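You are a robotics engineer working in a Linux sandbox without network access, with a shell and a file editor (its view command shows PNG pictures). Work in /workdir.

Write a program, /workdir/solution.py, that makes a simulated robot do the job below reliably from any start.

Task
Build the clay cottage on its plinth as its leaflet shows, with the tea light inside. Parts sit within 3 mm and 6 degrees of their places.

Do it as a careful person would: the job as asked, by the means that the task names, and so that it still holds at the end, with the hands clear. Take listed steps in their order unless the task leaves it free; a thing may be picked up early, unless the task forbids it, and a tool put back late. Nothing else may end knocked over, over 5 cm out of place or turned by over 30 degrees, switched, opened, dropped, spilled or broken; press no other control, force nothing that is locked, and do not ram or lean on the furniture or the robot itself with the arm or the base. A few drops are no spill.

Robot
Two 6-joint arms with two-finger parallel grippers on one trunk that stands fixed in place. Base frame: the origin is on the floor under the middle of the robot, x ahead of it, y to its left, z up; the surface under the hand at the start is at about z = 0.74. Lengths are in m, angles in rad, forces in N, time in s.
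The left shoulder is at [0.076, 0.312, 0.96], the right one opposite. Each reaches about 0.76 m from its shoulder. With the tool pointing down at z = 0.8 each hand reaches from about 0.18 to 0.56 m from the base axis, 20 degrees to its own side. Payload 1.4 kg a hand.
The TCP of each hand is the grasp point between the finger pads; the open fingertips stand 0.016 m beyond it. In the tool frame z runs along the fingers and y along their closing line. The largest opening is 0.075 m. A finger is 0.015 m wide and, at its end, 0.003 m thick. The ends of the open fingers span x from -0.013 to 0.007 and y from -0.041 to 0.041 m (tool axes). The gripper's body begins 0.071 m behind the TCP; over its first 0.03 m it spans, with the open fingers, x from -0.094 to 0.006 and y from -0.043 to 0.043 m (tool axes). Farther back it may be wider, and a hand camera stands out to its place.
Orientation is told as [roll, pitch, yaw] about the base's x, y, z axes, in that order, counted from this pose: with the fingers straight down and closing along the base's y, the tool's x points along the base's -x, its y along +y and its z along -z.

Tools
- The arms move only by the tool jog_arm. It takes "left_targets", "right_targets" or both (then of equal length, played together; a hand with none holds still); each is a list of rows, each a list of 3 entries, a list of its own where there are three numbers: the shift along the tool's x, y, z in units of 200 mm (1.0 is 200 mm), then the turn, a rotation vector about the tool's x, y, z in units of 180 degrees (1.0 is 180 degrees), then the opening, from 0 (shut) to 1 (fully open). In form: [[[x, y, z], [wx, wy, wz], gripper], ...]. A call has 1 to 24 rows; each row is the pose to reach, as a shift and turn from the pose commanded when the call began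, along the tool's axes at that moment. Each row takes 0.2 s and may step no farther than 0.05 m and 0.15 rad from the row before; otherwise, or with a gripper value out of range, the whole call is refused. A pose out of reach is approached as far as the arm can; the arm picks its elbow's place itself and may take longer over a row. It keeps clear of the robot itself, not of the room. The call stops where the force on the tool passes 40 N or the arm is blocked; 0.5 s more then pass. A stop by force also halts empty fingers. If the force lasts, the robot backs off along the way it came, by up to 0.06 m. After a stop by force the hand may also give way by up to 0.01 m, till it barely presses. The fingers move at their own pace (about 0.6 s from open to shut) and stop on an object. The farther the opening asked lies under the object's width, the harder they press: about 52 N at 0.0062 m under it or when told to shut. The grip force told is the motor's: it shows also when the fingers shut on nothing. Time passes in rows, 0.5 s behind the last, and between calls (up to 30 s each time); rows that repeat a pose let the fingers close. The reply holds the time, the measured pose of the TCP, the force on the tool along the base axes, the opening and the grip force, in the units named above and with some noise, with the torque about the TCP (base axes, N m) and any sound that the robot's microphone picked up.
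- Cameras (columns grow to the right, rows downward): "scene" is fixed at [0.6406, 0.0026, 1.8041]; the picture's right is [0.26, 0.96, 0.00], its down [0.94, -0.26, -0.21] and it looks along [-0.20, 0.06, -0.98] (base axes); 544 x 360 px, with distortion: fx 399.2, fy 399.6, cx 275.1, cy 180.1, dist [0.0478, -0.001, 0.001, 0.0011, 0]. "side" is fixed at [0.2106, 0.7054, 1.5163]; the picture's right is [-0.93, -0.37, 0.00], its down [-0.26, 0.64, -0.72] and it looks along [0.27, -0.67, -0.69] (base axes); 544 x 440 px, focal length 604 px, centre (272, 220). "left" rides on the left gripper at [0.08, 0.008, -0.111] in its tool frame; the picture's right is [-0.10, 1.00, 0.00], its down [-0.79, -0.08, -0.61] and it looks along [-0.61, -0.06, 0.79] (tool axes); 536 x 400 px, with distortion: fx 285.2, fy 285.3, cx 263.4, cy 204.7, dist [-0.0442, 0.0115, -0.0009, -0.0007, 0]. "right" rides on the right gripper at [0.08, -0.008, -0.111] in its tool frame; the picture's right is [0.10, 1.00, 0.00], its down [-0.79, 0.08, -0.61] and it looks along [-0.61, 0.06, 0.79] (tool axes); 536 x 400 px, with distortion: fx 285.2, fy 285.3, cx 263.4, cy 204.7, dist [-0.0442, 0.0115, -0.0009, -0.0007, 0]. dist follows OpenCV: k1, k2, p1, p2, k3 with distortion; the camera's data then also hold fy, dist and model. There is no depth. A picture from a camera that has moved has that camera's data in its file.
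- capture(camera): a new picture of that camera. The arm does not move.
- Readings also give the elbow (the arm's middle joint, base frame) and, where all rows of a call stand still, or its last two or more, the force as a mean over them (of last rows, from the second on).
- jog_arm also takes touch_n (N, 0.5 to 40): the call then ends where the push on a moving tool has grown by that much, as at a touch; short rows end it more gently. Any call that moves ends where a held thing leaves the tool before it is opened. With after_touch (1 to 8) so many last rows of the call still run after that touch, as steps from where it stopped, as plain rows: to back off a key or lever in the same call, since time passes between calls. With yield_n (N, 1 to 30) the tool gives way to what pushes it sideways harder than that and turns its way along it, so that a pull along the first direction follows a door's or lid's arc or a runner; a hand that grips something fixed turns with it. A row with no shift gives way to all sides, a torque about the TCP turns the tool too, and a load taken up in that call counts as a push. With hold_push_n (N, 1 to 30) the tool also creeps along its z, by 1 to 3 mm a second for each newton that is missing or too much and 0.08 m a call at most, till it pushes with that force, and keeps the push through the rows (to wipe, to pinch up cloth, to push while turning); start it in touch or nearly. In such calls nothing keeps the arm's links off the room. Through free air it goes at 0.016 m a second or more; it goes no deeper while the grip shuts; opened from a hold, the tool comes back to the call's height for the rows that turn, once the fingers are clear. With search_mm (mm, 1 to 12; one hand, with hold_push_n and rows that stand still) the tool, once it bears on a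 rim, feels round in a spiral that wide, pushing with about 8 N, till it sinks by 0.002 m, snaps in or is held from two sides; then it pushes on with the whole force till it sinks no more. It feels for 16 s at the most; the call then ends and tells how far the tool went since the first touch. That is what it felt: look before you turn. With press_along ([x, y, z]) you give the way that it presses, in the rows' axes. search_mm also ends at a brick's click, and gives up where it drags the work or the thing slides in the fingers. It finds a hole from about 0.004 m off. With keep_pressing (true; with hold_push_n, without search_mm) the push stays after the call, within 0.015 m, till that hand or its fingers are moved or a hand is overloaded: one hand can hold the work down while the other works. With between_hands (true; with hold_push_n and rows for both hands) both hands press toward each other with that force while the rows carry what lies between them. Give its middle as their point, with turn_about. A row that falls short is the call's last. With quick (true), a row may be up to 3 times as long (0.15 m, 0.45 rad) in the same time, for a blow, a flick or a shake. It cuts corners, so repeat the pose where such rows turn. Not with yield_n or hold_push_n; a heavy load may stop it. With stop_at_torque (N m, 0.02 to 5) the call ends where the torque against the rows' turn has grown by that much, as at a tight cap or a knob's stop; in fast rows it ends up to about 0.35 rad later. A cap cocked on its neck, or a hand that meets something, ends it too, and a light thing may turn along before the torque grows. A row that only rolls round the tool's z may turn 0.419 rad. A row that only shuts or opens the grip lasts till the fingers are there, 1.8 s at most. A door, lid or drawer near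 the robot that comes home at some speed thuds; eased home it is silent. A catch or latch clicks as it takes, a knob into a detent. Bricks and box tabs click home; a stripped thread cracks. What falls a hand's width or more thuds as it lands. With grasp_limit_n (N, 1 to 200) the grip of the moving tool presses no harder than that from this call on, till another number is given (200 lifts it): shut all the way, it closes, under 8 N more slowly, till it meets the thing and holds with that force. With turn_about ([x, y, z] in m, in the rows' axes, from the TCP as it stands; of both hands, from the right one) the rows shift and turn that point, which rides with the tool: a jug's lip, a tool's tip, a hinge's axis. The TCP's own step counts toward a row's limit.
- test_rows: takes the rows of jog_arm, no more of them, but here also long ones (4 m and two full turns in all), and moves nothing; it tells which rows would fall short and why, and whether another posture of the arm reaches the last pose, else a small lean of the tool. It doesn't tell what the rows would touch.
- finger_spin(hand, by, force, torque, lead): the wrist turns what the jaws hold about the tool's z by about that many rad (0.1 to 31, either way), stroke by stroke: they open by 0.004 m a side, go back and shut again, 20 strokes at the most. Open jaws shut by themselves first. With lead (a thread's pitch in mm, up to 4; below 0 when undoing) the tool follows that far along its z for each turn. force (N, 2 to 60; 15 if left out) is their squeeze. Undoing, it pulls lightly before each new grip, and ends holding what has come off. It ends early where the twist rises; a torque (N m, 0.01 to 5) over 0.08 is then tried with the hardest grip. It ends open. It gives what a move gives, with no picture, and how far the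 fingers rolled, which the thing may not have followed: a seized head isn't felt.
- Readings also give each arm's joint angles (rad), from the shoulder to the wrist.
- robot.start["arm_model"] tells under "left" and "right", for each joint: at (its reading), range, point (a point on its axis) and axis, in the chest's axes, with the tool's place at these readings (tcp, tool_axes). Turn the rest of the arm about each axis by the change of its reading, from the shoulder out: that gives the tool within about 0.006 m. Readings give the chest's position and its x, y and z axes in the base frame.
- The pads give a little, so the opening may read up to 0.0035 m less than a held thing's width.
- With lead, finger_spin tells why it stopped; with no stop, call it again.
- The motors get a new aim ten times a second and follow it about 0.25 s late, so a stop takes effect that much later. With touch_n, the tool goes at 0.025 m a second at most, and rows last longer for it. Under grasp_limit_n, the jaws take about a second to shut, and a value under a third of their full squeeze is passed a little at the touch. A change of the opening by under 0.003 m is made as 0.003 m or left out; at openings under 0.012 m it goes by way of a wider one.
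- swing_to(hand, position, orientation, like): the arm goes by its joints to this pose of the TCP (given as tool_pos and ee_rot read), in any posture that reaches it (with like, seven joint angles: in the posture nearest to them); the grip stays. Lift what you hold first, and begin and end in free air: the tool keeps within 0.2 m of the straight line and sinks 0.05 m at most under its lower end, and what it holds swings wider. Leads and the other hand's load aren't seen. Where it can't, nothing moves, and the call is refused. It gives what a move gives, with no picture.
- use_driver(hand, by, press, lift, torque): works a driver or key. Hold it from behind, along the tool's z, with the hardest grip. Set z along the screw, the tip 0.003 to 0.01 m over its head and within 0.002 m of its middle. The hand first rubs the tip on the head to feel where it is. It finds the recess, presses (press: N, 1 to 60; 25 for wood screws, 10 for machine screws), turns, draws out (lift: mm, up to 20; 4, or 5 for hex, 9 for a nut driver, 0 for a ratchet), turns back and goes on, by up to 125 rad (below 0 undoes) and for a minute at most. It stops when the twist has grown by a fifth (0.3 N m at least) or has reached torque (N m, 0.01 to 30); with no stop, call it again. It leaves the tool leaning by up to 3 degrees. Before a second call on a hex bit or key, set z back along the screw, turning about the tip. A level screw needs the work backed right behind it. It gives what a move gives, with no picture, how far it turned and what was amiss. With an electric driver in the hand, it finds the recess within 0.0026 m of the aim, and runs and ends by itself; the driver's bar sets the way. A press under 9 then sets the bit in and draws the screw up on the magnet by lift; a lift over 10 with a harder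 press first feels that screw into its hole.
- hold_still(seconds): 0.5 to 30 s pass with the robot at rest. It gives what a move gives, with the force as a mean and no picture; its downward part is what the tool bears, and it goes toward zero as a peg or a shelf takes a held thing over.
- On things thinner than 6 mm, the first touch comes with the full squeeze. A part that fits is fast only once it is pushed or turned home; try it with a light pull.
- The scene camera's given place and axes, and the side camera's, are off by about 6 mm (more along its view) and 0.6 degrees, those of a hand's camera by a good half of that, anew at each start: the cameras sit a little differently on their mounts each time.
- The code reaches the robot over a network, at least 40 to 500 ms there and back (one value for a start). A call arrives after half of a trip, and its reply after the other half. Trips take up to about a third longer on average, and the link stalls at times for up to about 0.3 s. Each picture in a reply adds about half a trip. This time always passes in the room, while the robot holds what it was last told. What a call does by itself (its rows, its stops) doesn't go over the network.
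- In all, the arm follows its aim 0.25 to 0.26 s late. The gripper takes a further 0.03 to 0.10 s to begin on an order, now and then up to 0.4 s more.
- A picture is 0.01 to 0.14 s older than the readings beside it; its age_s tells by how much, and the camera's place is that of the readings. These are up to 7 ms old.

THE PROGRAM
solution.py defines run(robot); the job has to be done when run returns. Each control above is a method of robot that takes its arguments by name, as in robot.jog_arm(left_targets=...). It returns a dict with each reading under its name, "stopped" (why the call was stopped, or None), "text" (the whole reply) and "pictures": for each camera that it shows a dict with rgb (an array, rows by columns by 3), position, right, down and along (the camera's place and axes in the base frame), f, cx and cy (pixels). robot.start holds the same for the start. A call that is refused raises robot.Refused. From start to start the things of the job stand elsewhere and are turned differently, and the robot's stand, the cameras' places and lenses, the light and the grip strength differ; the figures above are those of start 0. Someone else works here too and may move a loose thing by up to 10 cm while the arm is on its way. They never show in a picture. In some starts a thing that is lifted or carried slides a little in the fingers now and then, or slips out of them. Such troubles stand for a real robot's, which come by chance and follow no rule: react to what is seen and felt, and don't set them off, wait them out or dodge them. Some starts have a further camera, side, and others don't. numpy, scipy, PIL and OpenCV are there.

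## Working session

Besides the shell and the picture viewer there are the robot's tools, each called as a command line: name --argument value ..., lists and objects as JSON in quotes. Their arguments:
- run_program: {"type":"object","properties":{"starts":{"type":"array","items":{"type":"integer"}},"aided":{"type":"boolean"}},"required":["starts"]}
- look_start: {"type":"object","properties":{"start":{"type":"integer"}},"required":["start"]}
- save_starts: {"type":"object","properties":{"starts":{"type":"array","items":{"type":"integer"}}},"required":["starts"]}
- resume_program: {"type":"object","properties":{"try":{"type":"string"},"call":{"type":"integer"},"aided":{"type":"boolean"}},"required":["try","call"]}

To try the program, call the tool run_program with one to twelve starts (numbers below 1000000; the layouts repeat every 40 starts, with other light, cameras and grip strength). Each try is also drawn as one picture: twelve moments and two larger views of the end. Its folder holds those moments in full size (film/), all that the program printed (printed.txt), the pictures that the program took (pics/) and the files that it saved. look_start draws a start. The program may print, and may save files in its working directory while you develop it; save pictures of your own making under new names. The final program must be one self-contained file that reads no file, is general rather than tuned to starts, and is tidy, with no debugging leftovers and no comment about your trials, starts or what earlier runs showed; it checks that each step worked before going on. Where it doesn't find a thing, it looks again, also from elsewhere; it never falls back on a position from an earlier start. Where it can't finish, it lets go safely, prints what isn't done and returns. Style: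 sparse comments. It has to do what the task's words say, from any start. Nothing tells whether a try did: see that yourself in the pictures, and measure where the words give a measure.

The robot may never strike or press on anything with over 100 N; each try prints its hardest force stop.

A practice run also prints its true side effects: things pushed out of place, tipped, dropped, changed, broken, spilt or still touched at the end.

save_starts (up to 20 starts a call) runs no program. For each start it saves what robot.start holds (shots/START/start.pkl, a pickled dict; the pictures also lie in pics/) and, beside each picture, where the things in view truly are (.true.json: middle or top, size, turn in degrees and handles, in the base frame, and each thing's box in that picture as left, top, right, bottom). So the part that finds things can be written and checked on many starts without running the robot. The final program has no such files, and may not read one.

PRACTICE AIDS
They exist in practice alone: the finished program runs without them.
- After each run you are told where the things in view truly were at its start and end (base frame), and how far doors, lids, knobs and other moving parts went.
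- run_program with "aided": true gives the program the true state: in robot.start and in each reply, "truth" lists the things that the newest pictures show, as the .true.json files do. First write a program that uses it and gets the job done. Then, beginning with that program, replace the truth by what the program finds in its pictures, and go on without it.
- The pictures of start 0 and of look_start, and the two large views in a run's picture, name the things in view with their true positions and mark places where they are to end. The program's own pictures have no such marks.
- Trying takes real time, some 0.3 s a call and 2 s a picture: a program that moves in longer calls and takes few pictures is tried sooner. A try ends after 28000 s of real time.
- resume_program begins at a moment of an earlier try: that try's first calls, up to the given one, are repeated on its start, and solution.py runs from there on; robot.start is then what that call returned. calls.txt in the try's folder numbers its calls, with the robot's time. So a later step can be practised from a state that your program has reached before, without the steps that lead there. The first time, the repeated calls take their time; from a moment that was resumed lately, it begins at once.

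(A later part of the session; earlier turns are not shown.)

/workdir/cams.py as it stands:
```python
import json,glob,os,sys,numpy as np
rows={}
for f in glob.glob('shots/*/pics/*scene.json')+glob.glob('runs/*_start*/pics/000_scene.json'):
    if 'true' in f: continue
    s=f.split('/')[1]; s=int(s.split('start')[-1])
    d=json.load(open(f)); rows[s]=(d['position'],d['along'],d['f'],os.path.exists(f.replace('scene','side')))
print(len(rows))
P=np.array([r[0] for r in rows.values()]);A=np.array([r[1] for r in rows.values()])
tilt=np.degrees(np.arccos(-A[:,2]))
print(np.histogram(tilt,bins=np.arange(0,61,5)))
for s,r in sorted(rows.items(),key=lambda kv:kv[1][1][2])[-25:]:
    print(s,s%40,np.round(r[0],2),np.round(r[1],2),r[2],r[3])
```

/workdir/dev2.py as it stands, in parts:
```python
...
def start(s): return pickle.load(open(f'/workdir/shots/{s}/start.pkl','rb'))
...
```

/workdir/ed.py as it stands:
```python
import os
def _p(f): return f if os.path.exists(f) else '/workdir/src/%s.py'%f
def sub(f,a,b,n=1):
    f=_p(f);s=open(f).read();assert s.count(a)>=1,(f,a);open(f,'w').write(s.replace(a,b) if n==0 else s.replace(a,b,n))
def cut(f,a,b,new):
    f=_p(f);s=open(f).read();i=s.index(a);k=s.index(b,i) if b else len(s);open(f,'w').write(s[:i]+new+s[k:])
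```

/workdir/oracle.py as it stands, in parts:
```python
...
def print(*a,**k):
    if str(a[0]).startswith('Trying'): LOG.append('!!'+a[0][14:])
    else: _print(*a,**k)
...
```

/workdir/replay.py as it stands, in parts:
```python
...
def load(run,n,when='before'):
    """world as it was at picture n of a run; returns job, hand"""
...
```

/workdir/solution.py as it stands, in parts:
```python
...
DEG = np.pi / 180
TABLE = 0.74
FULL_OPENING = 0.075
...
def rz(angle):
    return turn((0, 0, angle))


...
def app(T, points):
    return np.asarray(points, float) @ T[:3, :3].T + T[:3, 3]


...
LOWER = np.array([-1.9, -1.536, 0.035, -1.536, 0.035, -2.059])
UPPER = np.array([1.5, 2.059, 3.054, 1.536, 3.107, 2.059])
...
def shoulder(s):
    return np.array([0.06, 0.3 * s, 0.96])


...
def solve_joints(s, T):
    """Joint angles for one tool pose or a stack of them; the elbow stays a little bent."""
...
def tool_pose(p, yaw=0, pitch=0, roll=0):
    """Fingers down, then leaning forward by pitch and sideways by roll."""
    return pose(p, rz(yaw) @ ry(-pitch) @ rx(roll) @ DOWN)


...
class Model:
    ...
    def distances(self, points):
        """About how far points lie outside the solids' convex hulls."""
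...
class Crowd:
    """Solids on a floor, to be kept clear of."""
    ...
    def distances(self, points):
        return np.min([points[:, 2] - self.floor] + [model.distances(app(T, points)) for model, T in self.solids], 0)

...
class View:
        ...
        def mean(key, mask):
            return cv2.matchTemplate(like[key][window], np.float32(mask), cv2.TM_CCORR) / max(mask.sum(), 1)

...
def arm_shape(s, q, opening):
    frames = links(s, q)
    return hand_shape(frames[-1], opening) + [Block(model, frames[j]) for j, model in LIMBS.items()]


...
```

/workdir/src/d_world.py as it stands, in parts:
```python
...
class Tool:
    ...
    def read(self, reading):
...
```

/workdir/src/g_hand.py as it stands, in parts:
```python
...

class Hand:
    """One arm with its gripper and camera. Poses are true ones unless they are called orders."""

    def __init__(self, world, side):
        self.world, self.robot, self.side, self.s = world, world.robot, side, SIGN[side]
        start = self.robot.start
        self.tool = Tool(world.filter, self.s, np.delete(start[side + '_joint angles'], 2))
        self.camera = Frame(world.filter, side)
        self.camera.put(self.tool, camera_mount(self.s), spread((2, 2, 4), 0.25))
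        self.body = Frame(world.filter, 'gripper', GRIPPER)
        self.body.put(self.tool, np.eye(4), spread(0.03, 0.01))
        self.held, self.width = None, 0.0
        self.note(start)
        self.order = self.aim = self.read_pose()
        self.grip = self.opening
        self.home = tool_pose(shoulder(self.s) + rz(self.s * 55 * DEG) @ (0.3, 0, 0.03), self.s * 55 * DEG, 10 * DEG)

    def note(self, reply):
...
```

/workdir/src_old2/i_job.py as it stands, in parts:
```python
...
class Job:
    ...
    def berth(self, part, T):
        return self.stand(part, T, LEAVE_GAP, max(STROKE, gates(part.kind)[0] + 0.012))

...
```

save_starts --starts '[2020,2021,2022,2023,2024,2025,2026,2027,2028,2029,2030,2031,2032,2033,2034,2035,2036,2037,2038,2039]'

```text
shots/2020: start.pkl, pics/000_scene.true.json, pics/000_right.true.json, pics/000_left.true.json, pics/000_side.true.json
shots/2021: start.pkl, pics/000_scene.true.json, pics/000_right.true.json, pics/000_left.true.json, pics/000_side.true.json
shots/2022: start.pkl, pics/000_scene.true.json, pics/000_right.true.json, pics/000_left.true.json, pics/000_side.true.json
shots/2023: start.pkl, pics/000_scene.true.json, pics/000_right.true.json, pics/000_left.true.json, pics/000_side.true.json
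shots/2024: start.pkl, pics/000_scene.true.json, pics/000_right.true.json, pics/000_left.true.json, pics/000_side.true.json
shots/2025: start.pkl, pics/000_scene.true.json, pics/000_right.true.json, pics/000_left.true.json, pics/000_side.true.json
shots/2026: start.pkl, pics/000_scene.true.json, pics/000_right.true.json, pics/000_left.true.json, pics/000_side.true.json
shots/2027: start.pkl, pics/000_scene.true.json, pics/000_right.true.json, pics/000_left.true.json, pics/000_side.true.json
shots/2028: start.pkl, pics/000_scene.true.json, pics/000_right.true.json, pics/000_left.true.json, pics/000_side.true.json
shots/2029: start.pkl, pics/000_scene.true.json, pics/000_right.true.json, pics/000_left.true.json, pics/000_side.true.json
shots/2030: start.pkl, pics/000_scene.true.json, pics/000_right.true.json, pics/000_left.true.json, pics/000_side.true.json
shots/2031: start.pkl, pics/000_scene.true.json, pics/000_right.true.json, pics/000_left.true.json, pics/000_side.true.json
shots/2032: start.pkl, pics/000_scene.true.json, pics/000_right.true.json, pics/000_left.true.json, pics/000_side.true.json
shots/2033: start.pkl, pics/000_scene.true.json, pics/000_right.true.json, pics/000_left.true.json, pics/000_side.true.json
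shots/2034: start.pkl, pics/000_scene.true.json, pics/000_right.true.json, pics/000_left.true.json, pics/000_side.true.json
shots/2035: start.pkl, pics/000_scene.true.json, pics/000_right.true.json, pics/000_left.true.json, pics/000_side.true.json
shots/2036: start.pkl, pics/000_scene.true.json, pics/000_right.true.json, pics/000_left.true.json, pics/000_side.true.json
shots/2037: start.pkl, pics/000_scene.true.json, pics/000_right.true.json, pics/000_left.true.json, pics/000_side.true.json
shots/2038: start.pkl, pics/000_scene.true.json, pics/000_right.true.json, pics/000_left.true.json, pics/000_side.true.json
shots/2039: start.pkl, pics/000_scene.true.json, pics/000_right.true.json, pics/000_left.true.json, pics/000_side.true.json
```

```bash
cd /workdir; python3 cams.py | sed -n '1,2p;16,40p'
```

```text
298
(array([ 6, 54, 92, 91, 52,  2,  0,  0,  0,  1,  0,  0]), array([ 0,  5, 10, 15, 20, 25, 30, 35, 40, 45, 50, 55, 60]))
2022 22 [0.02 0.19 1.8 ] [ 0.36 -0.14 -0.92] 457.9 True
278 38 [0.11 0.33 1.73] [ 0.25 -0.3  -0.92] 474.2 True
129 9 [ 0.3  -0.27  1.83] [ 0.2   0.35 -0.92] 438.1 True
291259 19 [ 0.26 -0.28  1.77] [ 0.21  0.34 -0.92] 435.3 True
238 38 [0.08 0.28 1.74] [ 0.31 -0.26 -0.92] 474.2 True
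44 4 [0.66 0.37 1.73] [-0.3  -0.27 -0.92] 382.7 True
29 29 [0.03 0.32 2.06] [ 0.34 -0.23 -0.91] 474.2 True
392 32 [0.02 0.27 2.07] [ 0.36 -0.2  -0.91] 474.2 True
47 7 [0.04 0.08 1.74] [ 0.41 -0.1  -0.91] 467.1 True
248 8 [ 0.23 -0.32  1.76] [ 0.19  0.4  -0.9 ] 368.5 True
342 22 [0.07 0.28 1.77] [ 0.35 -0.28 -0.9 ] 474.2 True
1024 24 [0.22 0.77 1.43] [ 0.11 -0.72 -0.69] 474.2 True
```

```bash
cd /workdir; cat src/b_geo.py | sed -n 150,263p; sed -n 60,172p src/a_base.py
```

```text
    """Points that cover a convex hull."""
    hull = ConvexHull(points)
    found = [points[hull.vertices]]
    for corners in points[hull.simplices]:
        n = int(norm(corners - np.roll(corners, 1, 0)).max() / step) + 1
        found.append(np.array([(i, j, n - i - j) for i in range(n + 1) for j in range(n + 1 - i)]) / n @ corners)
    found = np.concatenate(found)
    return found[np.unique(np.round(found / step), axis=0, return_index=True)[1]]


def arc(x, y, r, start, end, steps):
    return [(x + r * np.cos(a * DEG), y + r * np.sin(a * DEG)) for a in np.linspace(start, end, steps + 1)]


def circle(x, y, r, sides=20, squash=1):
    return np.array(arc(0, 0, r, 0, 360, sides)[:-1]) * (1, squash) + (x, y)


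def box(x0, x1, y0, y1):
    return [(x0, y0), (x1, y0), (x1, y1), (x0, y1)]


def slot(x, y, length, width):
    return box(x - length / 2, x + length / 2, y - width / 2, y + width / 2)


def rounded(hx, hy, r, steps):
    corners = [(1, 1), (-1, 1), (-1, -1), (1, -1)]
    return [p for k, (a, b) in enumerate(corners) for p in arc(a * (hx - r), b * (hy - r), r, 90 * k, 90 * k + 90, steps)]


def mirrored(half):
    return list(half) + [(-x, y) for x, y in half[::-1] if x > 1e-6]


class Lens:
    """A camera's optics. Pixels are those of the ideal pinhole until they are bent."""

    def __init__(self, picture):
        self.f = np.array([picture['f'], picture.get('fy', picture['f'])], float)
        self.c = np.array([picture['cx'], picture['cy']], float)
        self.dist = np.array(picture.get('dist', np.zeros(5)), float)
        self.h, self.w = picture['rgb'].shape[:2]

    def pixel(self, X):
        return X[..., :2] / X[..., 2:].clip(1e-3) * self.f + self.c

    def ray(self, uv):
        return np.concatenate([(uv - self.c) / self.f, np.ones_like(uv[..., :1])], -1)

    def bend(self, uv):
        k1, k2, p1, p2, k3 = self.dist
        x, y = np.moveaxis((uv - self.c) / self.f, -1, 0)
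        r = np.minimum(x * x + y * y, 2.5)
        xy = np.stack([x * k + 2 * p1 * x * y + p2 * (r + 2 * x * x), y * k + p1 * (r + 2 * y * y) + 2 * p2 * x * y], -1)
        return xy * self.f + self.c

    def inside(self, uv, margin):
        return np.all((uv > margin) & (uv < (self.w - 1 - margin, self.h - 1 - margin)), -1)

    def sample(self, image, uv):
        at = self.bend(uv).astype(np.float32)
        return cv2.remap(image, at[..., 0], at[..., 1], cv2.INTER_LINEAR, borderMode=cv2.BORDER_REPLICATE)

    def pick(self, image, uv):
        at = np.round(uv).astype(int)
        return image[at[..., 1].clip(0, self.h - 1), at[..., 0].clip(0, self.w - 1)]


def clip_near(P, near):
    out = []
    for a, b in zip(P, np.roll(P, -1, 0)):
        if a[2] >= near:
            out.append(a)
        if (a[2] >= near) != (b[2] >= near):
            out.append(a + (b - a) * (near - a[2]) / (b[2] - a[2]))
    return np.array(out).reshape(-1, 3)


def draw(lens, items, nearest=0.012):
    """Inverse depth, item number and face number per pixel, for (model, pose in the camera) items."""
    near = np.zeros((lens.h, lens.w), np.float32)
    item = np.full((lens.h, lens.w), -1, np.int16)
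    face = np.zeros((lens.h, lens.w), np.int16)
    xs = ((np.arange(lens.w) - lens.c[0]) / lens.f[0]).astype(np.float32)
    ys = ((np.arange(lens.h) - lens.c[1]) / lens.f[1]).astype(np.float32)[:, None]
    for k, (model, T) in enumerate(items):
        V = app(T, model.verts)
        uv = lens.pixel(V)
        whole = V[:, 2].min() > nearest
        if V[:, 2].max() < nearest or (whole and ((uv.max(0) < 0).any() or (uv.min(0) > (lens.w, lens.h)).any())):
            continue
        N = model.normals @ T[:3, :3].T
        offset = (N * V[model.anchor]).sum(1)
        for j in np.flatnonzero(offset < -1e-6):
            loops = [uv[loop] if whole else lens.pixel(clip_near(V[loop], nearest)) for loop in model.faces[j]]
            if len(loops[0]) < 3:
                continue
            lo, hi = loops[0].min(0), loops[0].max(0)
            x0, y0 = max(int(lo[0]), 0), max(int(lo[1]), 0)
            x1, y1 = min(int(hi[0]) + 2, lens.w), min(int(hi[1]) + 2, lens.h)
            if x1 <= x0 or y1 <= y0:
                continue
            mask = np.zeros((y1 - y0, x1 - x0), np.uint8)
            cv2.fillPoly(mask, [np.int32((p - (x0, y0)) * 16) for p in loops if len(p) > 2], 1, shift=4)
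            a, b, c = np.float32(N[j] / offset[j])
            here = np.minimum(a * xs[x0:x1] + b * ys[y0:y1] + c, 1 / max(V[model.faces[j][0], 2].min(), nearest))
            window = np.s_[y0:y1, x0:x1]
            hit = (mask > 0) & (here > near[window])
            near[window][hit] = here[hit]
            item[window][hit] = k
            face[window][hit] = j
    return near, item, face

def inv(T):
    return pose(-T[:3, :3].T @ T[:3, 3], T[:3, :3].T)


def app(T, points):
    return np.asarray(points, float) @ T[:3, :3].T + T[:3, 3]


def exp(twist):
    return pose(twist[:3], turn(twist[3:]))


def log(T):
    return np.r_[T[:3, 3], Rotation.from_matrix(T[:3, :3]).as_rotvec()]


def difference(A, B):
    """The shift and the turn that lead from B to A, along the outer axes."""
    return log(pose(A[:3, 3] - B[:3, 3], A[:3, :3] @ B[:3, :3].T))


def moved(T, by):
    return pose(T[:3, 3] + by[:3], turn(by[3:]) @ T[:3, :3])


def adjoint(T):
    R = T[:3, :3]
    return np.block([[R, np.cross(T[:3, 3], R.T).T], [np.zeros((3, 3)), R]])


def shifted(T, by):
    T = T.copy()
    T[..., :3, 3] += by
    return T


def raised(T, height):
    return shifted(T, (0, 0, height))


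def between(A, B, share):
    return A @ exp(log(inv(A) @ B) * share)


def norm(v):
    return np.linalg.norm(v, axis=-1)


def heading(T):
    return np.arctan2(T[1, 0], T[0, 0])


# ---------------------------------------------------------------- kinematics

SIGN = {'left': 1, 'right': -1}
DOWN = np.diag([-1.0, 1.0, -1.0])
LOWER = np.array([-1.9, -1.536, 0.035, -1.536, 0.035, -2.059])
UPPER = np.array([1.5, 2.059, 3.054, 1.536, 3.107, 2.059])
UPPER_ARM, FOREARM, CRANK = 0.264, np.hypot(0.06, 0.245), np.arctan2(0.06, 0.245)


def shoulder(s):
    return np.array([0.06, 0.3 * s, 0.96])


def joint_axes(s):
    return np.array([[0, 0, -s], [0, 1, 0], [0, 1, 0], [0, 1, 0], [-s, 0, 0], [0, 1, 0]], float)


def links(s, q):
    """The frames of the six joints and, last, of the tool."""
    offsets = [shoulder(s), (0.02, 0, 0), (0, 0, UPPER_ARM), (-0.06, 0, 0.245), (0, 0, 0.074), (0, 0, 0)]
    frames, T = [], np.eye(4)
    for offset, axis, angle in zip(offsets, joint_axes(s), q):
        T = T @ pose(offset, turn(axis * angle))
        frames.append(T)
    return frames + [T @ pose((0.044, -0.1663 * s, 0), rx(s * np.pi / 2))]


def solve_joints(s, T):
    """Joint angles for one tool pose or a stack of them; the elbow stays a little bent."""
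    R = T[..., :3, :3]
    wrist = T[..., :3, 3] - R @ (0.044, 0, 0.1663) - shoulder(s)
    azimuth = np.arctan2(wrist[..., 1], wrist[..., 0])
    c, n = np.cos(azimuth)[..., None], np.sin(azimuth)[..., None]
    out, across, up = c * R[..., 0, :] + n * R[..., 1, :], c * R[..., 1, :] - n * R[..., 0, :], R[..., 2, :]
    q5 = np.arccos(np.clip(-s * across[..., 2], -1, 1))
    q6 = np.arctan2(-s * across[..., 0], across[..., 1])
    pitch = (np.arctan2(out[..., 2], up[..., 2]) + np.pi / 2) % (2 * np.pi) - np.pi / 2
    x = np.hypot(wrist[..., 0], wrist[..., 1]) - 0.02 - 0.074 * np.sin(pitch)
    z = wrist[..., 2] - 0.074 * np.cos(pitch)
    bend = np.arccos(np.clip((x * x + z * z - UPPER_ARM ** 2 - FOREARM ** 2) / (2 * UPPER_ARM * FOREARM), -1, 0.995))
    q2 = np.arctan2(x, z) - np.arctan2(FOREARM * np.sin(bend), UPPER_ARM + FOREARM * np.cos(bend))
    return np.stack([-s * azimuth, q2, bend + CRANK, pitch - q2 - bend - CRANK, q5, q6], -1)


def gravity_torques(s, frames):
    masses = [(1, 1.3, (0, 0, 0.13)), (2, 1.0, (-0.05, 0, 0.12)), (3, 0.85, (0, 0, 0.06)), (6, 0.75, (-0.04, 0, -0.08))]
    torques = np.zeros(6)
    for j, axis in enumerate(joint_axes(s)):
        lever = sum(m * (app(frames[k], c) - frames[j][:3, 3]) for k, m, c in masses if k >= j)
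        torques[j] = 9.81 * (frames[j][:3, :3] @ axis) @ (-lever[1], lever[0], 0)
    return torques


def camera_mount(s):
    return pose((0.0804, 0.008 * s, -0.1108), turn((-0.4965, -0.5474, 1.6018) if s > 0 else (-0.5335, -0.4837, 1.4156)))


def tool_pose(p, yaw=0, pitch=0, roll=0):
    """Fingers down, then leaning forward by pitch and sideways by roll."""
    return pose(p, rz(yaw) @ ry(-pitch) @ rx(roll) @ DOWN)
```

```bash
cd /workdir; cat > park.py <<'E'
import json,glob,numpy as np,itertools
from solution import *
eyes={}
for f in glob.glob('shots/*/pics/000_scene.json'):
    eyes[int(f.split('/')[1])]=np.array(json.load(open(f))['position'])
pts=np.array([(x,y,TABLE) for x in np.linspace(0.22,0.58,7) for y in np.linspace(-0.36,0.36,13)])
def hidden(s,T,eye):
    lines=pts+np.linspace(0,1,50)[:,None,None]*(eye-pts)
    return np.mean(Crowd(arm_shape(s,solve_joints(s,T),FULL_OPENING),0).distances(lines.reshape(-1,3)).reshape(50,-1).min(0)<0)
for yaw,r,h,p in [(55,.3,.03,10),(70,.27,.03,10),(85,.25,.03,10),(80,.25,0,0),(90,.24,0,0),(0,.25,0.03,10),(30,.25,0.0,0)]:
    out=[]
    for s in (1,-1):
        T=tool_pose(shoulder(s)+rz(s*yaw*DEG)@(r,0,h),s*yaw*DEG,p*DEG)
        q=solve_joints(s,T)
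        v=np.concatenate([app(b.T,b.model.verts) for b in arm_shape(s,q,FULL_OPENING)])
        hs={k:hidden(s,T,e) for k,e in list(eyes.items())[:60]+[(1024,eyes[1024])]}
        o=[v for k,v in hs.items() if k!=1024]
        out.append((round(hs[1024],2),round(max(o),2),round(np.mean(o),3),np.round(np.abs(v[:,1]).max(),2),np.round(v[:,0].min(),2),np.round(np.minimum(q-LOWER,UPPER-q).min(),2)))
    print(yaw,r,[tuple(map(float,o)) for o in out])
E
python3 park.py
```

```text
55 0.3 [(0.55, 0.02, 0.001, 0.65, 0.01, 0.33), (0.0, 0.0, 0.0, 0.65, 0.01, 0.33)]
70 0.27 [(0.0, 0.01, 0.0, 0.65, 0.01, 0.34), (0.0, 0.0, 0.0, 0.65, 0.01, 0.34)]
85 0.25 [(0.0, 0.0, 0.0, 0.64, 0.01, 0.34), (0.0, 0.0, 0.0, 0.64, 0.01, 0.34)]
80 0.25 [(0.0, 0.0, 0.0, 0.65, 0.01, 0.3), (0.0, 0.0, 0.0, 0.65, 0.01, 0.3)]
90 0.24 [(0.0, 0.0, 0.0, 0.64, -0.0, 0.3), (0.0, 0.0, 0.0, 0.64, -0.0, 0.3)]
0 0.25 [(0.37, 0.23, 0.043, 0.36, 0.02, 0.34), (0.0, 0.16, 0.036, 0.36, 0.02, 0.34)]
30 0.25 [(0.76, 0.08, 0.004, 0.53, 0.02, 0.3), (0.0, 0.0, 0.0, 0.53, 0.02, 0.3)]
```

```bash
cd /workdir; ls runs/042_start1035/film; cat runs/042_start1035/printed.txt; cat > park2.py <<'E'
exec(open('park.py').read().split('for yaw,r,h,p')[0])
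eyes={int(f.split('/')[1]):np.array(json.load(open(f))['position']) for f in glob.glob('shots/*/pics/000_side.json')}
E_=np.array(list(eyes.values())); print(E_.min(0),E_.max(0),eyes[1024])
for k,e in list(eyes.items())[:14]:
    s=np.sign(e[1])
    print(k,np.round(e,2),[round(float(hidden(s,tool_pose(shoulder(s)+rz(s*yaw*DEG)@(r,0,.03),s*yaw*DEG,10*DEG),e)),2) for yaw,r in [(55,.3),(70,.27),(85,.25),(30,.27),(0,.25)]])
E
python3 park2.py
```

```text
00_0s.png
01_39s.png
02_95s.png
03_150s.png
04_271s.png
05_389s.png
06_592s.png
07_816s.png
08_1010s.png
09_1184s.png
10_1466s.png
11_1641s.png
The cottage is built.
[-0.9309 -1.3607  1.0635] [0.8552 1.9014 2.3283] [ 0.6951 -0.5315  1.4327]
219 [0.35 0.76 1.53] [0.02, 0.0, 0.0, 0.33, 0.34]
3 [0.53 1.1  1.66] [0.0, 0.0, 0.0, 0.08, 0.13]
2019 [-0.01  0.6   2.01] [0.11, 0.05, 0.0, 0.23, 0.26]
256 [ 0.1  -0.58  1.89] [0.07, 0.0, 0.0, 0.23, 0.29]
248 [0.69 0.85 1.8 ] [0.0, 0.0, 0.0, 0.02, 0.04]
2031 [-0.12  0.94  2.23] [0.23, 0.16, 0.1, 0.32, 0.3]
2035 [0.59 0.8  1.46] [0.0, 0.0, 0.0, 0.01, 0.02]
2023 [ 0.32 -0.58  1.49] [0.0, 0.0, 0.0, 0.27, 0.47]
251 [0.04 0.89 1.06] [0.0, 0.0, 0.0, 0.0, 0.0]
2039 [ 0.41 -0.71  1.56] [0.0, 0.0, 0.0, 0.19, 0.26]
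190148 [ 0.   -1.01  1.61] [0.78, 0.58, 0.22, 0.52, 0.27]
998926 [ 0.68 -0.52  1.44] [0.0, 0.0, 0.0, 0.0, 0.0]
274 [0.77 0.66 1.41] [0.0, 0.0, 0.0, 0.0, 0.0]
245 [ 0.53 -0.69  1.42] [0.0, 0.0, 0.0, 0.02, 0.08]
```

```bash
cd /workdir; sed -n 330,690p src/i_job.py
```

```text
        length, done, force = norm(by * weights), 0, 2.5
        for _ in range(12 + int(length / 0.01)):
            share = min(done + 0.012 / length, 1)
            aim = moved(start, by * share)
            hand.follow([hand.pressing(aim @ inv(in_hand), aim[:3, 3], force * by[:3] / length - (0, 0, 1.5))], 0.008)
            felt = difference(hand.T @ in_hand, start) * LEVEL
            thing.put(None, moved(start, felt), spread((3, 3, 0.5), (0.1, 0.1, 3)))
            done = (felt * weights) @ (by * weights) / length ** 2
            if (1 - done) * length < 0.005:
                return
            force = np.clip(force + 120 * (share - done) * length, 0, 10)

    def slide(self, thing, by):
        """Drags a thing over the table. Returns whether a grasp allowed it."""
        if not (hold := self.handle_for(thing, by)):
            return False
        plan, handle, gap = hold
        self.world.other(plan.hand).park()
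        self.grasp(handle, plan, gap)
        before = thing.T
        try:
            self.drag(plan.hand, thing, by)
        finally:
            self.dragged[thing] += difference(thing.T, before) * LEVEL
            self.release(plan.hand, plan.width, handle)
        felt = thing.T
        self.locate(thing)
        self.dragged[thing] += difference(thing.T, felt) * LEVEL
        return True

    def fetch(self, part):
        """Drags a part that no grasp can lift to where one can. Returns whether it did."""
        options = []
        for angle, length in itertools.product(range(0, 360, 30), (0.05, 0.09)):
            by = np.r_[rz(angle * DEG) @ (length, 0, 0), 0, 0, 0]
            there = moved(part.T, by)
            if self.clear_for(part, there, 0.012) and self.clear_for(part, moved(part.T, by / 2), 0.004):
                reach = min(norm(there[:2, 3] - shoulder(hand.s)[:2]) for hand in self.hands)
                options.append((min(self.stand(part, there).costs().min(), 5) + 10 * abs(reach - 0.4), by))
        return any(self.slide(part, by) for _, by in sorted(options, key=cheapness))

    def nudge(self, part):
        """Sweeps aside the near corner of a roof that is beyond any hold, so that its end turns to the arm. Returns whether it could."""
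        hand = min(self.hands, key=lambda hand: norm(part.T[:2, 3] - shoulder(hand.s)[:2]))
        outward = pose(part.T[:3, 3], rz(np.arctan2(*(part.T[:3, 3] - shoulder(hand.s))[1::-1])))
        x, y, _ = min(app(inv(outward) @ part.T, part.model.verts) / MM, key=cheapness)
        fingertip = tool_pose((0, 0, 0), pitch=50 * DEG) @ spot(-6, 0, -14.3)
        way = np.array([outward @ spot(x + 12, y + np.sign(y) * aside, 2) @ fingertip for aside in (32, -30)])
        clear = Crowd(self.around(part), 0).room([block for T in way for block in hand_shape(T, 0)]) > 0.002
        if part.kind != 'roof' or not clear or np.isinf(strain(hand, way, STROKE).max()):
            return False
        start, end = inv(part.T) @ way
        self.world.other(hand).park()
        self.approach(hand, part, start, 0)
        self.check_reach(hand, part, start)
        hand.lower(part.T @ start, 0.008)
        hand.follow([hand.pressing(T, T[:3, 3], np.array([0, 0, -0.7])) for T in (part.T @ start, part.T @ end)], 0.005)
        part.loosen(spread((8, 8, 0.5), (0.1, 0.1, 15)))
        hand.withdraw()
        self.locate(part)
        return True

    def supports(self, plan):
        """What may shift under a part that is being put in."""
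        return [self.plinth] + [board for board in self.boards if board is plan.base]

    def station(self, part, plan):
        """Sets the other hand to watch the part's foot where it is to go, clear of the arm that carries it."""
        hand, leave = plan.hand, plan.base.T @ plan.leave
        poses = [raised(T, height) for T in (leave, part.T) for height in (0, 0.04, 0.08)]
        poses += [leave @ lead(part.kind, way.hover, way.side)[0] for gate in self.gates(part, plan) for way in self.ways(part, plan, gate)]
        busy = [block for T in poses for block in arm_shape(hand.s, solve_joints(hand.s, T @ plan.take), plan.width + TAKE_GAP)]
        across = (leave @ plan.take @ hand.camera.local)[:3, 2] * (1.5, 1.5, 0)
        try:
            view = self.look_at(landmarks(part.model, raised(leave, 0.008), 0.025), self.supports(plan), 0.24, 30 * DEG,
                                [self.world.other(hand)], ignore=[part], busy=busy, across=across)
        except Trouble:
            self.world.other(hand).park()
            return
        if view.found[plan.base].absent:
            raise Trouble(f'the {plan.base.kind} is not where it was')

    def pick(self, part, plan):
        hand = plan.hand
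        self.grasp(part, plan)
        offset = log(inv(hand.T) @ part.T @ plan.take) * (1, 0, 1, 0, 1, 0)
        part.put(hand.tool, exp(offset) @ inv(plan.take), spread((1, 0.3, 1), (0.6, 1.5, 0.6)))
        hand.held, hand.width = part, plan.width
        hand.withdraw()
        self.world.look(hand)

    def gates(self, part, plan):
        return [ONTO_TABLE] if plan.base is GROUND else GATES[part.kind]

    def ways(self, part, plan, gate):
        """The forms of a gate that the arm can reach, those that leave most room for the part and for the hand first."""
        leave, take, options = plan.base.T @ plan.leave, inv(part.local) if self.holder(part) else plan.take, []
        crowd = Crowd([body for body in self.around(part) if body is not plan.base], 0)
        square = rz(np.arctan2(-take[0, 1], take[1, 1]) * (part.kind in ROUND))
        for share, a, b in itertools.product((1, 0.5, 0), (1, -1) if gate.hover.tip else (1,), (1, -1) if gate.hover.lean else (1,)):
            way = eased(gate, share)._replace(side=square @ np.diag([a, b, 1]))
            poses = np.array([leave @ lead(part.kind, move, way.side)[0] for move in [way.hover] + [stage[-1] for stage in way.stages[:3]]])
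            postures, spares = plan.hand.tool.solve(poses @ take)
            spare = min(spares.min(), 10 * (plan.hand.trunk_room(postures, plan.width) - 0.006))
            if spare > 0.02:
                room = crowd.room([block for T in poses @ take for block in hand_shape(T, plan.width)])
                beside = crowd.room([Block(part.model, T) for T in poses])
                inward = 'gable' in part.kind and b * (inv(plan.leave) @ PLACES['tea light'][0])[1, 3] > 0
                cramped = np.exp(-room / 0.002) + 2 * np.exp(-spare / 0.06)
                options.append((cramped - 100 * min(beside, 0.003) + 0.5 * inward + 3 * (1 - share), way))
        options.sort(key=cheapness)
        return [way for cost, way in options[:2] if cost < options[0][0] + 0.3]

    def watch(self, plan, *focus):
        views = [self.world.look(hand, [*self.supports(plan), *focus]) for hand in (self.world.other(plan.hand), plan.hand)]
        if all(view.found[plan.base].absent for view in views):
            raise Trouble(f'the {plan.base.kind} is not where it was')
        return views

    def watch_push(self, part, plan):
        """Looks after a push, under which the part and the arm may have given way, and the ridge have slid."""
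        part.loosen(PUSHED / 2)
        plan.hand.tool.loosen(0.7)
        if plan.base in self.parts:
            plan.base.loosen(ALONG_RIDGE)
        self.watch(plan)

    def feel_in(self, part, plan, gate, place):
        """One go at a gate, which is given up as soon as the part's leading corner is held up or strays."""
        hand = plan.hand

        def posture(move):
            offset, corner, force = lead(part.kind, move, gate.side)
            goal = plan.base.T @ place
            return hand.pressing(goal @ offset @ inv(part.local), app(goal @ offset, corner), goal[:3, :3] @ force)

        def miss(move):
            offset, corner, _ = lead(part.kind, move, gate.side)
            return app(inv(plan.base.T @ place) @ part.T, corner) - app(offset, corner)

        hand.lower(plan.base.T @ place @ lead(part.kind, gate.hover, gate.side)[0] @ inv(part.local), 0.008)
        self.watch(plan)
        if norm(miss(gate.hover)[:2]) > 0.007:
            return
        for stage in [[gate.hover] + gate.stages[0]] + gate.stages[1:]:
            whole = hand.follow([posture(move) for move in stage], 0.004)
            gap = miss(stage[-1])
            if not whole or gap[2] > 0.003 or norm(gap[:2]) > 0.006 and gap[2] > (gate.through + 1 - stage[-1].z) * MM:
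                break
        hand.go(hand.T, step=0.008)
        self.watch_push(part, plan)

    def insert(self, part, plan, gate):
        """Leads the held part through a gate, trying anew wherever it catches."""
        hand, aside = plan.hand, np.eye(4)
        for peck in range(PECKS):
            if not (ways := self.ways(part, plan, gate)):
                break
            self.feel_in(part, plan, ways[peck % len(ways)], plan.leave @ aside)
            offset = inv(plan.base.T @ plan.leave) @ part.T
            heights = app(offset, sole(part.kind))[:, 2]
            if norm(offset[:2, 3]) > 0.013:
                raise Trouble(f'the {part.kind} has missed its place')
            if heights.max() > gate.through * MM:
                aside = exp(self.world.rng.normal(0, spread(0.6, 0.4) * LEVEL) * (peck > 0))
            elif abs(offset[1, 3]) > (gate.play + 0.25 * peck) * MM:
                aside = aside @ pose((0, -0.7 * offset[1, 3], 0))
            else:
                return
            hand.go(raised(hand.T, max((gate.hover.z + 2) * MM - heights.min(), 0)), step=0.008)
        if ways:
            hand.go(plan.base.T @ plan.leave @ pose((0, 0, stroke_of(part.kind))) @ inv(part.local), step=0.008)
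        raise Trouble(f'the {part.kind} does not go into its place')

    def centre(self, chimney, plan):
        """Slides the ridge along by the chimney, which is still held in it, till that stands over the cottage's middle."""
        for _ in range(3):
            along = self.plinth.T[:3, 1]
            off = (chimney.T - self.plinth.T @ PLACES['chimney'][0])[:3, 3] @ along
            if abs(off) < 0.0012:
                return
            plan.hand.go(pose(-0.85 * off * along) @ plan.hand.T, step=0.004)
            self.watch_push(chimney, plan)

    def place(self, part, plan):
        """Brings the held part to a pose on a base, lets go, and sees that it stays there."""
        hand, base, gates = plan.hand, plan.base, self.gates(part, plan)
        entry = plan.leave @ spot(0, 0, gates[0].hover.z + 11)
        expected = base.T @ entry
        hand.reach(hand.over(expected @ inv(part.local), 0.006))
        watched, own = (view.found for view in self.watch(plan))
        if not (watched[part].good or watched[base].good and own[base].good):
            self.station(part, plan)
        if norm((base.T @ entry - expected)[:2, 3]) > 0.01:
            hand.reach(hand.over(base.T @ entry @ inv(part.local), 0.006))
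        hand.lower(base.T @ entry @ inv(part.local))
        self.watch(plan)
        if Crowd(self.around(part)).room(hand_shape(base.T @ plan.leave @ inv(part.local), hand.opening)) < -0.001:
            raise Trouble(f'the {part.kind} sits badly in the fingers')
        if base in self.parts and not self.seated(base):
            raise Trouble(f'the {base.kind} has shifted')
        for gate in gates:
            self.insert(part, plan, gate)
        if base in self.parts:
            self.centre(part, plan)
        part.hand_to(None if base is GROUND else base.root, spread(0.7, 1))
        self.attempts[part] += part.parent is self.plinth
        if part.parent and part.kind not in ('roof', 'ridge'):
            self.world.seat(part)
        hand.held = None
        self.release(hand, hand.width, part)
        if not any(view.found[part].good for view in self.watch(plan, part, *self.gables())):
            self.locate(part)

    def straighten(self, part, noise):
        """Pinches a part that leans or has slid in its place and sets it right. Returns whether it was such a part, and in reach."""
        socket = self.world.socket(part)
        off = (inv(socket) @ part.local)[:3, 3]
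        pinned = part.kind in ('roof', 'ridge') and self.covers(part)
        if not (pinned or part.kind in PLATES + TREES) or abs(off[2]) > 0.002 or norm(off) > (0.003 if part.kind in PLATES else 0.005):
            return False
        target = self.stand(part, self.plinth.T @ socket, LEAVE_GAP)
        total = self.takes(part) + target.costs() + target.base_costs[:, None] + self.world.rng.uniform(0, noise, target.closeness.shape)
        h, g, k = np.unravel_index(total.argmin(), total.shape)
        if np.isinf(total[h, g, k]):
            return False
        hand, plan = self.hands[h], Plan(total[h, g, k], self.hands[h], target.widths[g], target.turns[k] @ target.G[g], None, None)
        self.grasp(part, plan)
        right, in_hand = self.plinth.T @ socket, inv(hand.T) @ part.T
        force = np.array([0, 0, -1.5])
        for _ in range(4):
            hand.follow([hand.pressing(right @ inv(in_hand), right[:3, 3], force)], 0.004)
            short = (right - hand.T @ in_hand)[:3, 3] * (1, 1, 0)
            if not pinned or norm(short) < 0.0008:
                break
            force += 250 * short
        self.world.seat(part)
        part.loosen(spread(1, 0.5) * bool(pinned))
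        self.attempts[part] += 1
        self.release(hand, plan.width, part)
        self.locate(part)
        return True

    def carry(self, part, plan):
        self.station(part, plan)
        if not self.holder(part):
            self.pick(part, plan)
        self.place(part, plan)

    # ------------------------------------------------------------ the whole

    def advance(self, part, noise):
        """Takes the next step that brings a part to its place."""
        if part.parent is self.plinth:
            self.locate(part)
            if self.seated(part) or part.parent is self.plinth and self.straighten(part, noise):
                return
            if self.covers(part):
                while self.covers(part):
                    part = self.covers(part)[0]
                return self.carry(part, self.rest_plan(part))
        if len(self.riders(self.plinth)) < 2 and not self.holder(part) and self.slides[self.plinth] < 3 and self.bring_near(self.plinth):
            self.slides[self.plinth] += 1
            return
        plan = self.direct_plan(part, noise)
        if part.parent in self.boards and plan.cost > AWKWARD + noise and self.bring_near(part.parent):
            return
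        if plan.cost > HOPELESS + noise:
            stuck = np.isinf(self.takes(part).min())
            if stuck and not part.parent and (self.make_room(part) or self.fetch(part) or self.nudge(part)):
                return
            hemmed_in = self.troubles[part] > 2 + 2 * self.slides[part] and (not stuck or norm(part.T[:2, 3] - self.plinth.T[:2, 3]) < 0.25)
            if not self.holder(part) and (part.parent or hemmed_in) and self.bring_near(self.plinth, hemmed_in):
                self.slides[part] += hemmed_in
                return
            plan = self.relay_plan(part)
        self.carry(part, plan)

    def next_part(self):
        """Of the first step that isn't finished, the part in the hand, or else the nearest that gives no trouble."""
        for step in STEPS:
            if parts := [self.world[name] for name in step if not self.seated(self.world[name])]:
                return min(parts, key=lambda part: (not self.holder(part), self.troubles[part] // 3, part.T[0, 3] if part.known else 0))

    def recover(self, part):
        for hand in self.hands:
            if self.world.crowd([hand.held]).room(hand_shape(hand.T, hand.opening)) < 0.02:
                hand.withdraw()
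        for hand in self.free_hands():
            hand.park()
        for thing in dict.fromkeys([self.plinth, *self.world.missing(), *(gable for gable in self.gables() if not self.covers(gable)), part]):
            if not self.holder(thing):
                self.locate(thing)

    def review(self):
        """Looks at the cottage from all round, and searches for any part that doesn't show where it should."""
        riders, views = self.riders(self.plinth), []
        outside = [part for part in riders if part.kind not in ('tea light', 'wall') or not self.covers(part)]
        for part in outside:
            part.loosen(spread((0.3, 1, 0.3), 0.3) if part.kind in ('roof', 'ridge') else spread(0.3, 0.7))
        for angle in 45, 135, 225, 315:
            points = app(self.plinth.T, np.array([[0, 12, 40], [60, 0, 20], [-60, 0, 20]]) * MM)
            views.append(self.look_at(points, [self.plinth, *outside], 0.27, 40 * DEG, ignore=riders, towards=self.plinth.T[:3, :3] @ rz(angle * DEG)[0]))
        for part in outside:
            if any(view.found[part].absent for view in views) and not any(view.found[part].good for view in views):
                self.locate(part)

    def build(self):
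        tries, troubles = collections.Counter(), self.troubles
        troubled, reviewed = False, set()
        while (part := self.next_part()) or None not in reviewed:
            tries[part] += not troubled
            if tries[part] + troubles[part] > TRIES:
                return
            stage, held = part and part.kind, next((hand.held for hand in self.hands if hand.held), None)
            try:
                if troubled or self.world.missing():
                    self.recover(part or self.plinth)
                    troubled = False
                elif held and (held is not part or troubles[part] % 2 == 0):
                    self.carry(held, self.rest_plan(held))
                elif stage in {None, *COVERS.values()} - reviewed and not held:
                    if troubles[part] > 3 or not any(map(self.put_back, self.boards)):
                        self.review()
                        reviewed.add(stage)
                else:
                    reviewed.discard(None)
                    self.advance(part, 0.4 * troubles[part])
            except Trouble as trouble:
                print(f'Trying again: {trouble}.')
                troubles[part] += 1
                troubled = not isinstance(trouble, TooFar)

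    def finish(self):
        """Sets down whatever is still held, takes the hands away and reports."""
        for planner, hand in itertools.product((self.rest_plan, self.relay_plan, self.relay_plan), self.hands):
            with contextlib.suppress(Trouble):
                if hand.held:
                    self.carry(hand.held, planner(hand.held))
                hand.park()
        missing = [part.name for part in self.parts if not self.seated(part)]
        print('Not in place: ' + ', '.join(missing) + '.' if missing else 'The cottage is built.')


def run(robot):
    job = Job(robot)
    for attempt in range(5):
        try:
            job.get_bearings(strict=attempt < 2)
        except Trouble as trouble:
            print(f'Looking again: {trouble}.')
        else:
            job.build()
            break
    job.finish()
```

```bash
cd /workdir; cp -r src src_old15; cat > t.py <<'E'
from ed import *
sub('g_hand',"""        self.home = tool_pose(shoulder(self.s) + rz(self.s * 55 * DEG) @ (0.3, 0, 0.03), self.s * 55 * DEG, 10 * DEG)
""","""        self.home = berth(self.s, np.array(start['pictures']['scene']['position']))
""")
sub('g_hand',"""class Hand:
""",'''def berth(s, eye):
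    """A pose off to the side in which an arm hides little of the table from a camera."""
    points = np.array(list(itertools.product(np.linspace(0.22, 0.58, 7), np.linspace(-0.36, 0.36, 13), [TABLE])))

    def hidden(T):
        return max(Crowd(arm_shape(s, solve_joints(s, T), FULL_OPENING), 0).hides(points, eye, 0, 1), 0.05)

    return min((tool_pose(shoulder(s) + rz(s * yaw * DEG) @ (radius, 0, 0.03), s * yaw * DEG, 10 * DEG)
                for yaw, radius in ((55, 0.3), (70, 0.27), (85, 0.25))), key=hidden)


class Hand:
''')
E
python3 t.py; grep -n "class Crowd" -A48 src/*.py | cut -d- -f3- | cut -c1-170; cat chk.py
```

```text
src/b_geo.py:114:class Crowd:
    """Solids on a floor, to be kept clear of."""

    def __init__(self, bodies, floor=TABLE):
        self.solids = [(body.model, inv(body.T)) for body in bodies if body.known]
        self.floor = floor

    def distances(self, points):
        return np.min([points[:, 2] - self.floor] + [model.distances(app(T, points)) for model, T in self.solids], 0)

    def rooms(self, blocks):
        """How near the blocks come to the floor and to each solid."""
        rooms = np.full(1 + len(self.solids), FAR)
        for block in blocks:
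            points, middle = app(block.T, block.model.skin), app(block.T, block.model.middle)
            rooms[0] = min(rooms[0], points[:, 2].min() - self.floor)
            for k, (model, T) in enumerate(self.solids, 1):
                at = app(T, middle)
                if norm(at - at.clip(*model.bounds)) < block.model.radius:
                    rooms[k] = min(rooms[k], model.distances(app(T, points)).min() - block.model.fuzz)
        return rooms

    def room(self, blocks):
        return self.rooms(blocks).min()


def bounding_planes(points):
    normals = np.r_[ConvexHull(points).equations[:, :3], np.eye(3), -np.eye(3)]
    kept = normals[:1]
    for normal in normals:
        if (kept @ normal).max() < 0.995:
            kept = np.r_[kept, [normal]]
    return np.c_[kept, -(points @ kept.T).max(0)]


def skin(points, step):
    """Points that cover a convex hull."""
    hull = ConvexHull(points)
    found = [points[hull.vertices]]
    for corners in points[hull.simplices]:
        n = int(norm(corners - np.roll(corners, 1, 0)).max() / step) + 1
        found.append(np.array([(i, j, n - i - j) for i in range(n + 1) for j in range(n + 1 - i)]) / n @ corners)
    found = np.concatenate(found)
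    return found[np.unique(np.round(found / step), axis=0, return_index=True)[1]]


def arc(x, y, r, start, end, steps):
    return [(x + r * np.cos(a * DEG), y + r * np.sin(a * DEG)) for a in np.linspace(start, end, steps + 1)]

# chk.py RUNS : true end errors (aided logs)
exec(open('/workdir/errs.py').read().split("if __name__")[0])
for d in sorted(sum([glob.glob('/workdir/runs/'+a+'*') for a in sys.argv[1:]],[])):
    S=pickle.load(open(d+'/log.pkl','rb'));last={}
    for e in S[-8:]:
        names={x['name'] for x in e['truth'] or []}
        for n in names:
            l=[x for x in e['truth'] if x['name']==n]
            if len(l)>=len(last.get(n,[])): last[n]=l
    pl=last['cottage plinth'][0];out=[]
    for kind in PLACES:
        V=MODELS[kind].verts;m=(V.min(0)+V.max(0))/2
        for t in last.get(TN.get(kind,kind),[]):
            c=rz(pl['yaw']*DEG).T@(np.array(t['centre'])-pl['centre'])+(0,0,-0.007)
            def mid(P): W=app(P,V);return (W.min(0)+W.max(0))/2
            g=min((c-app(P,m) for P in PLACES[kind]),key=norm)*1e3
            out.append('%s %.1f/%d'%(kind[:3],norm(g) if kind!='roof' else g[1],t['tilt']))
    print(d[-11:],' '.join(out))
```

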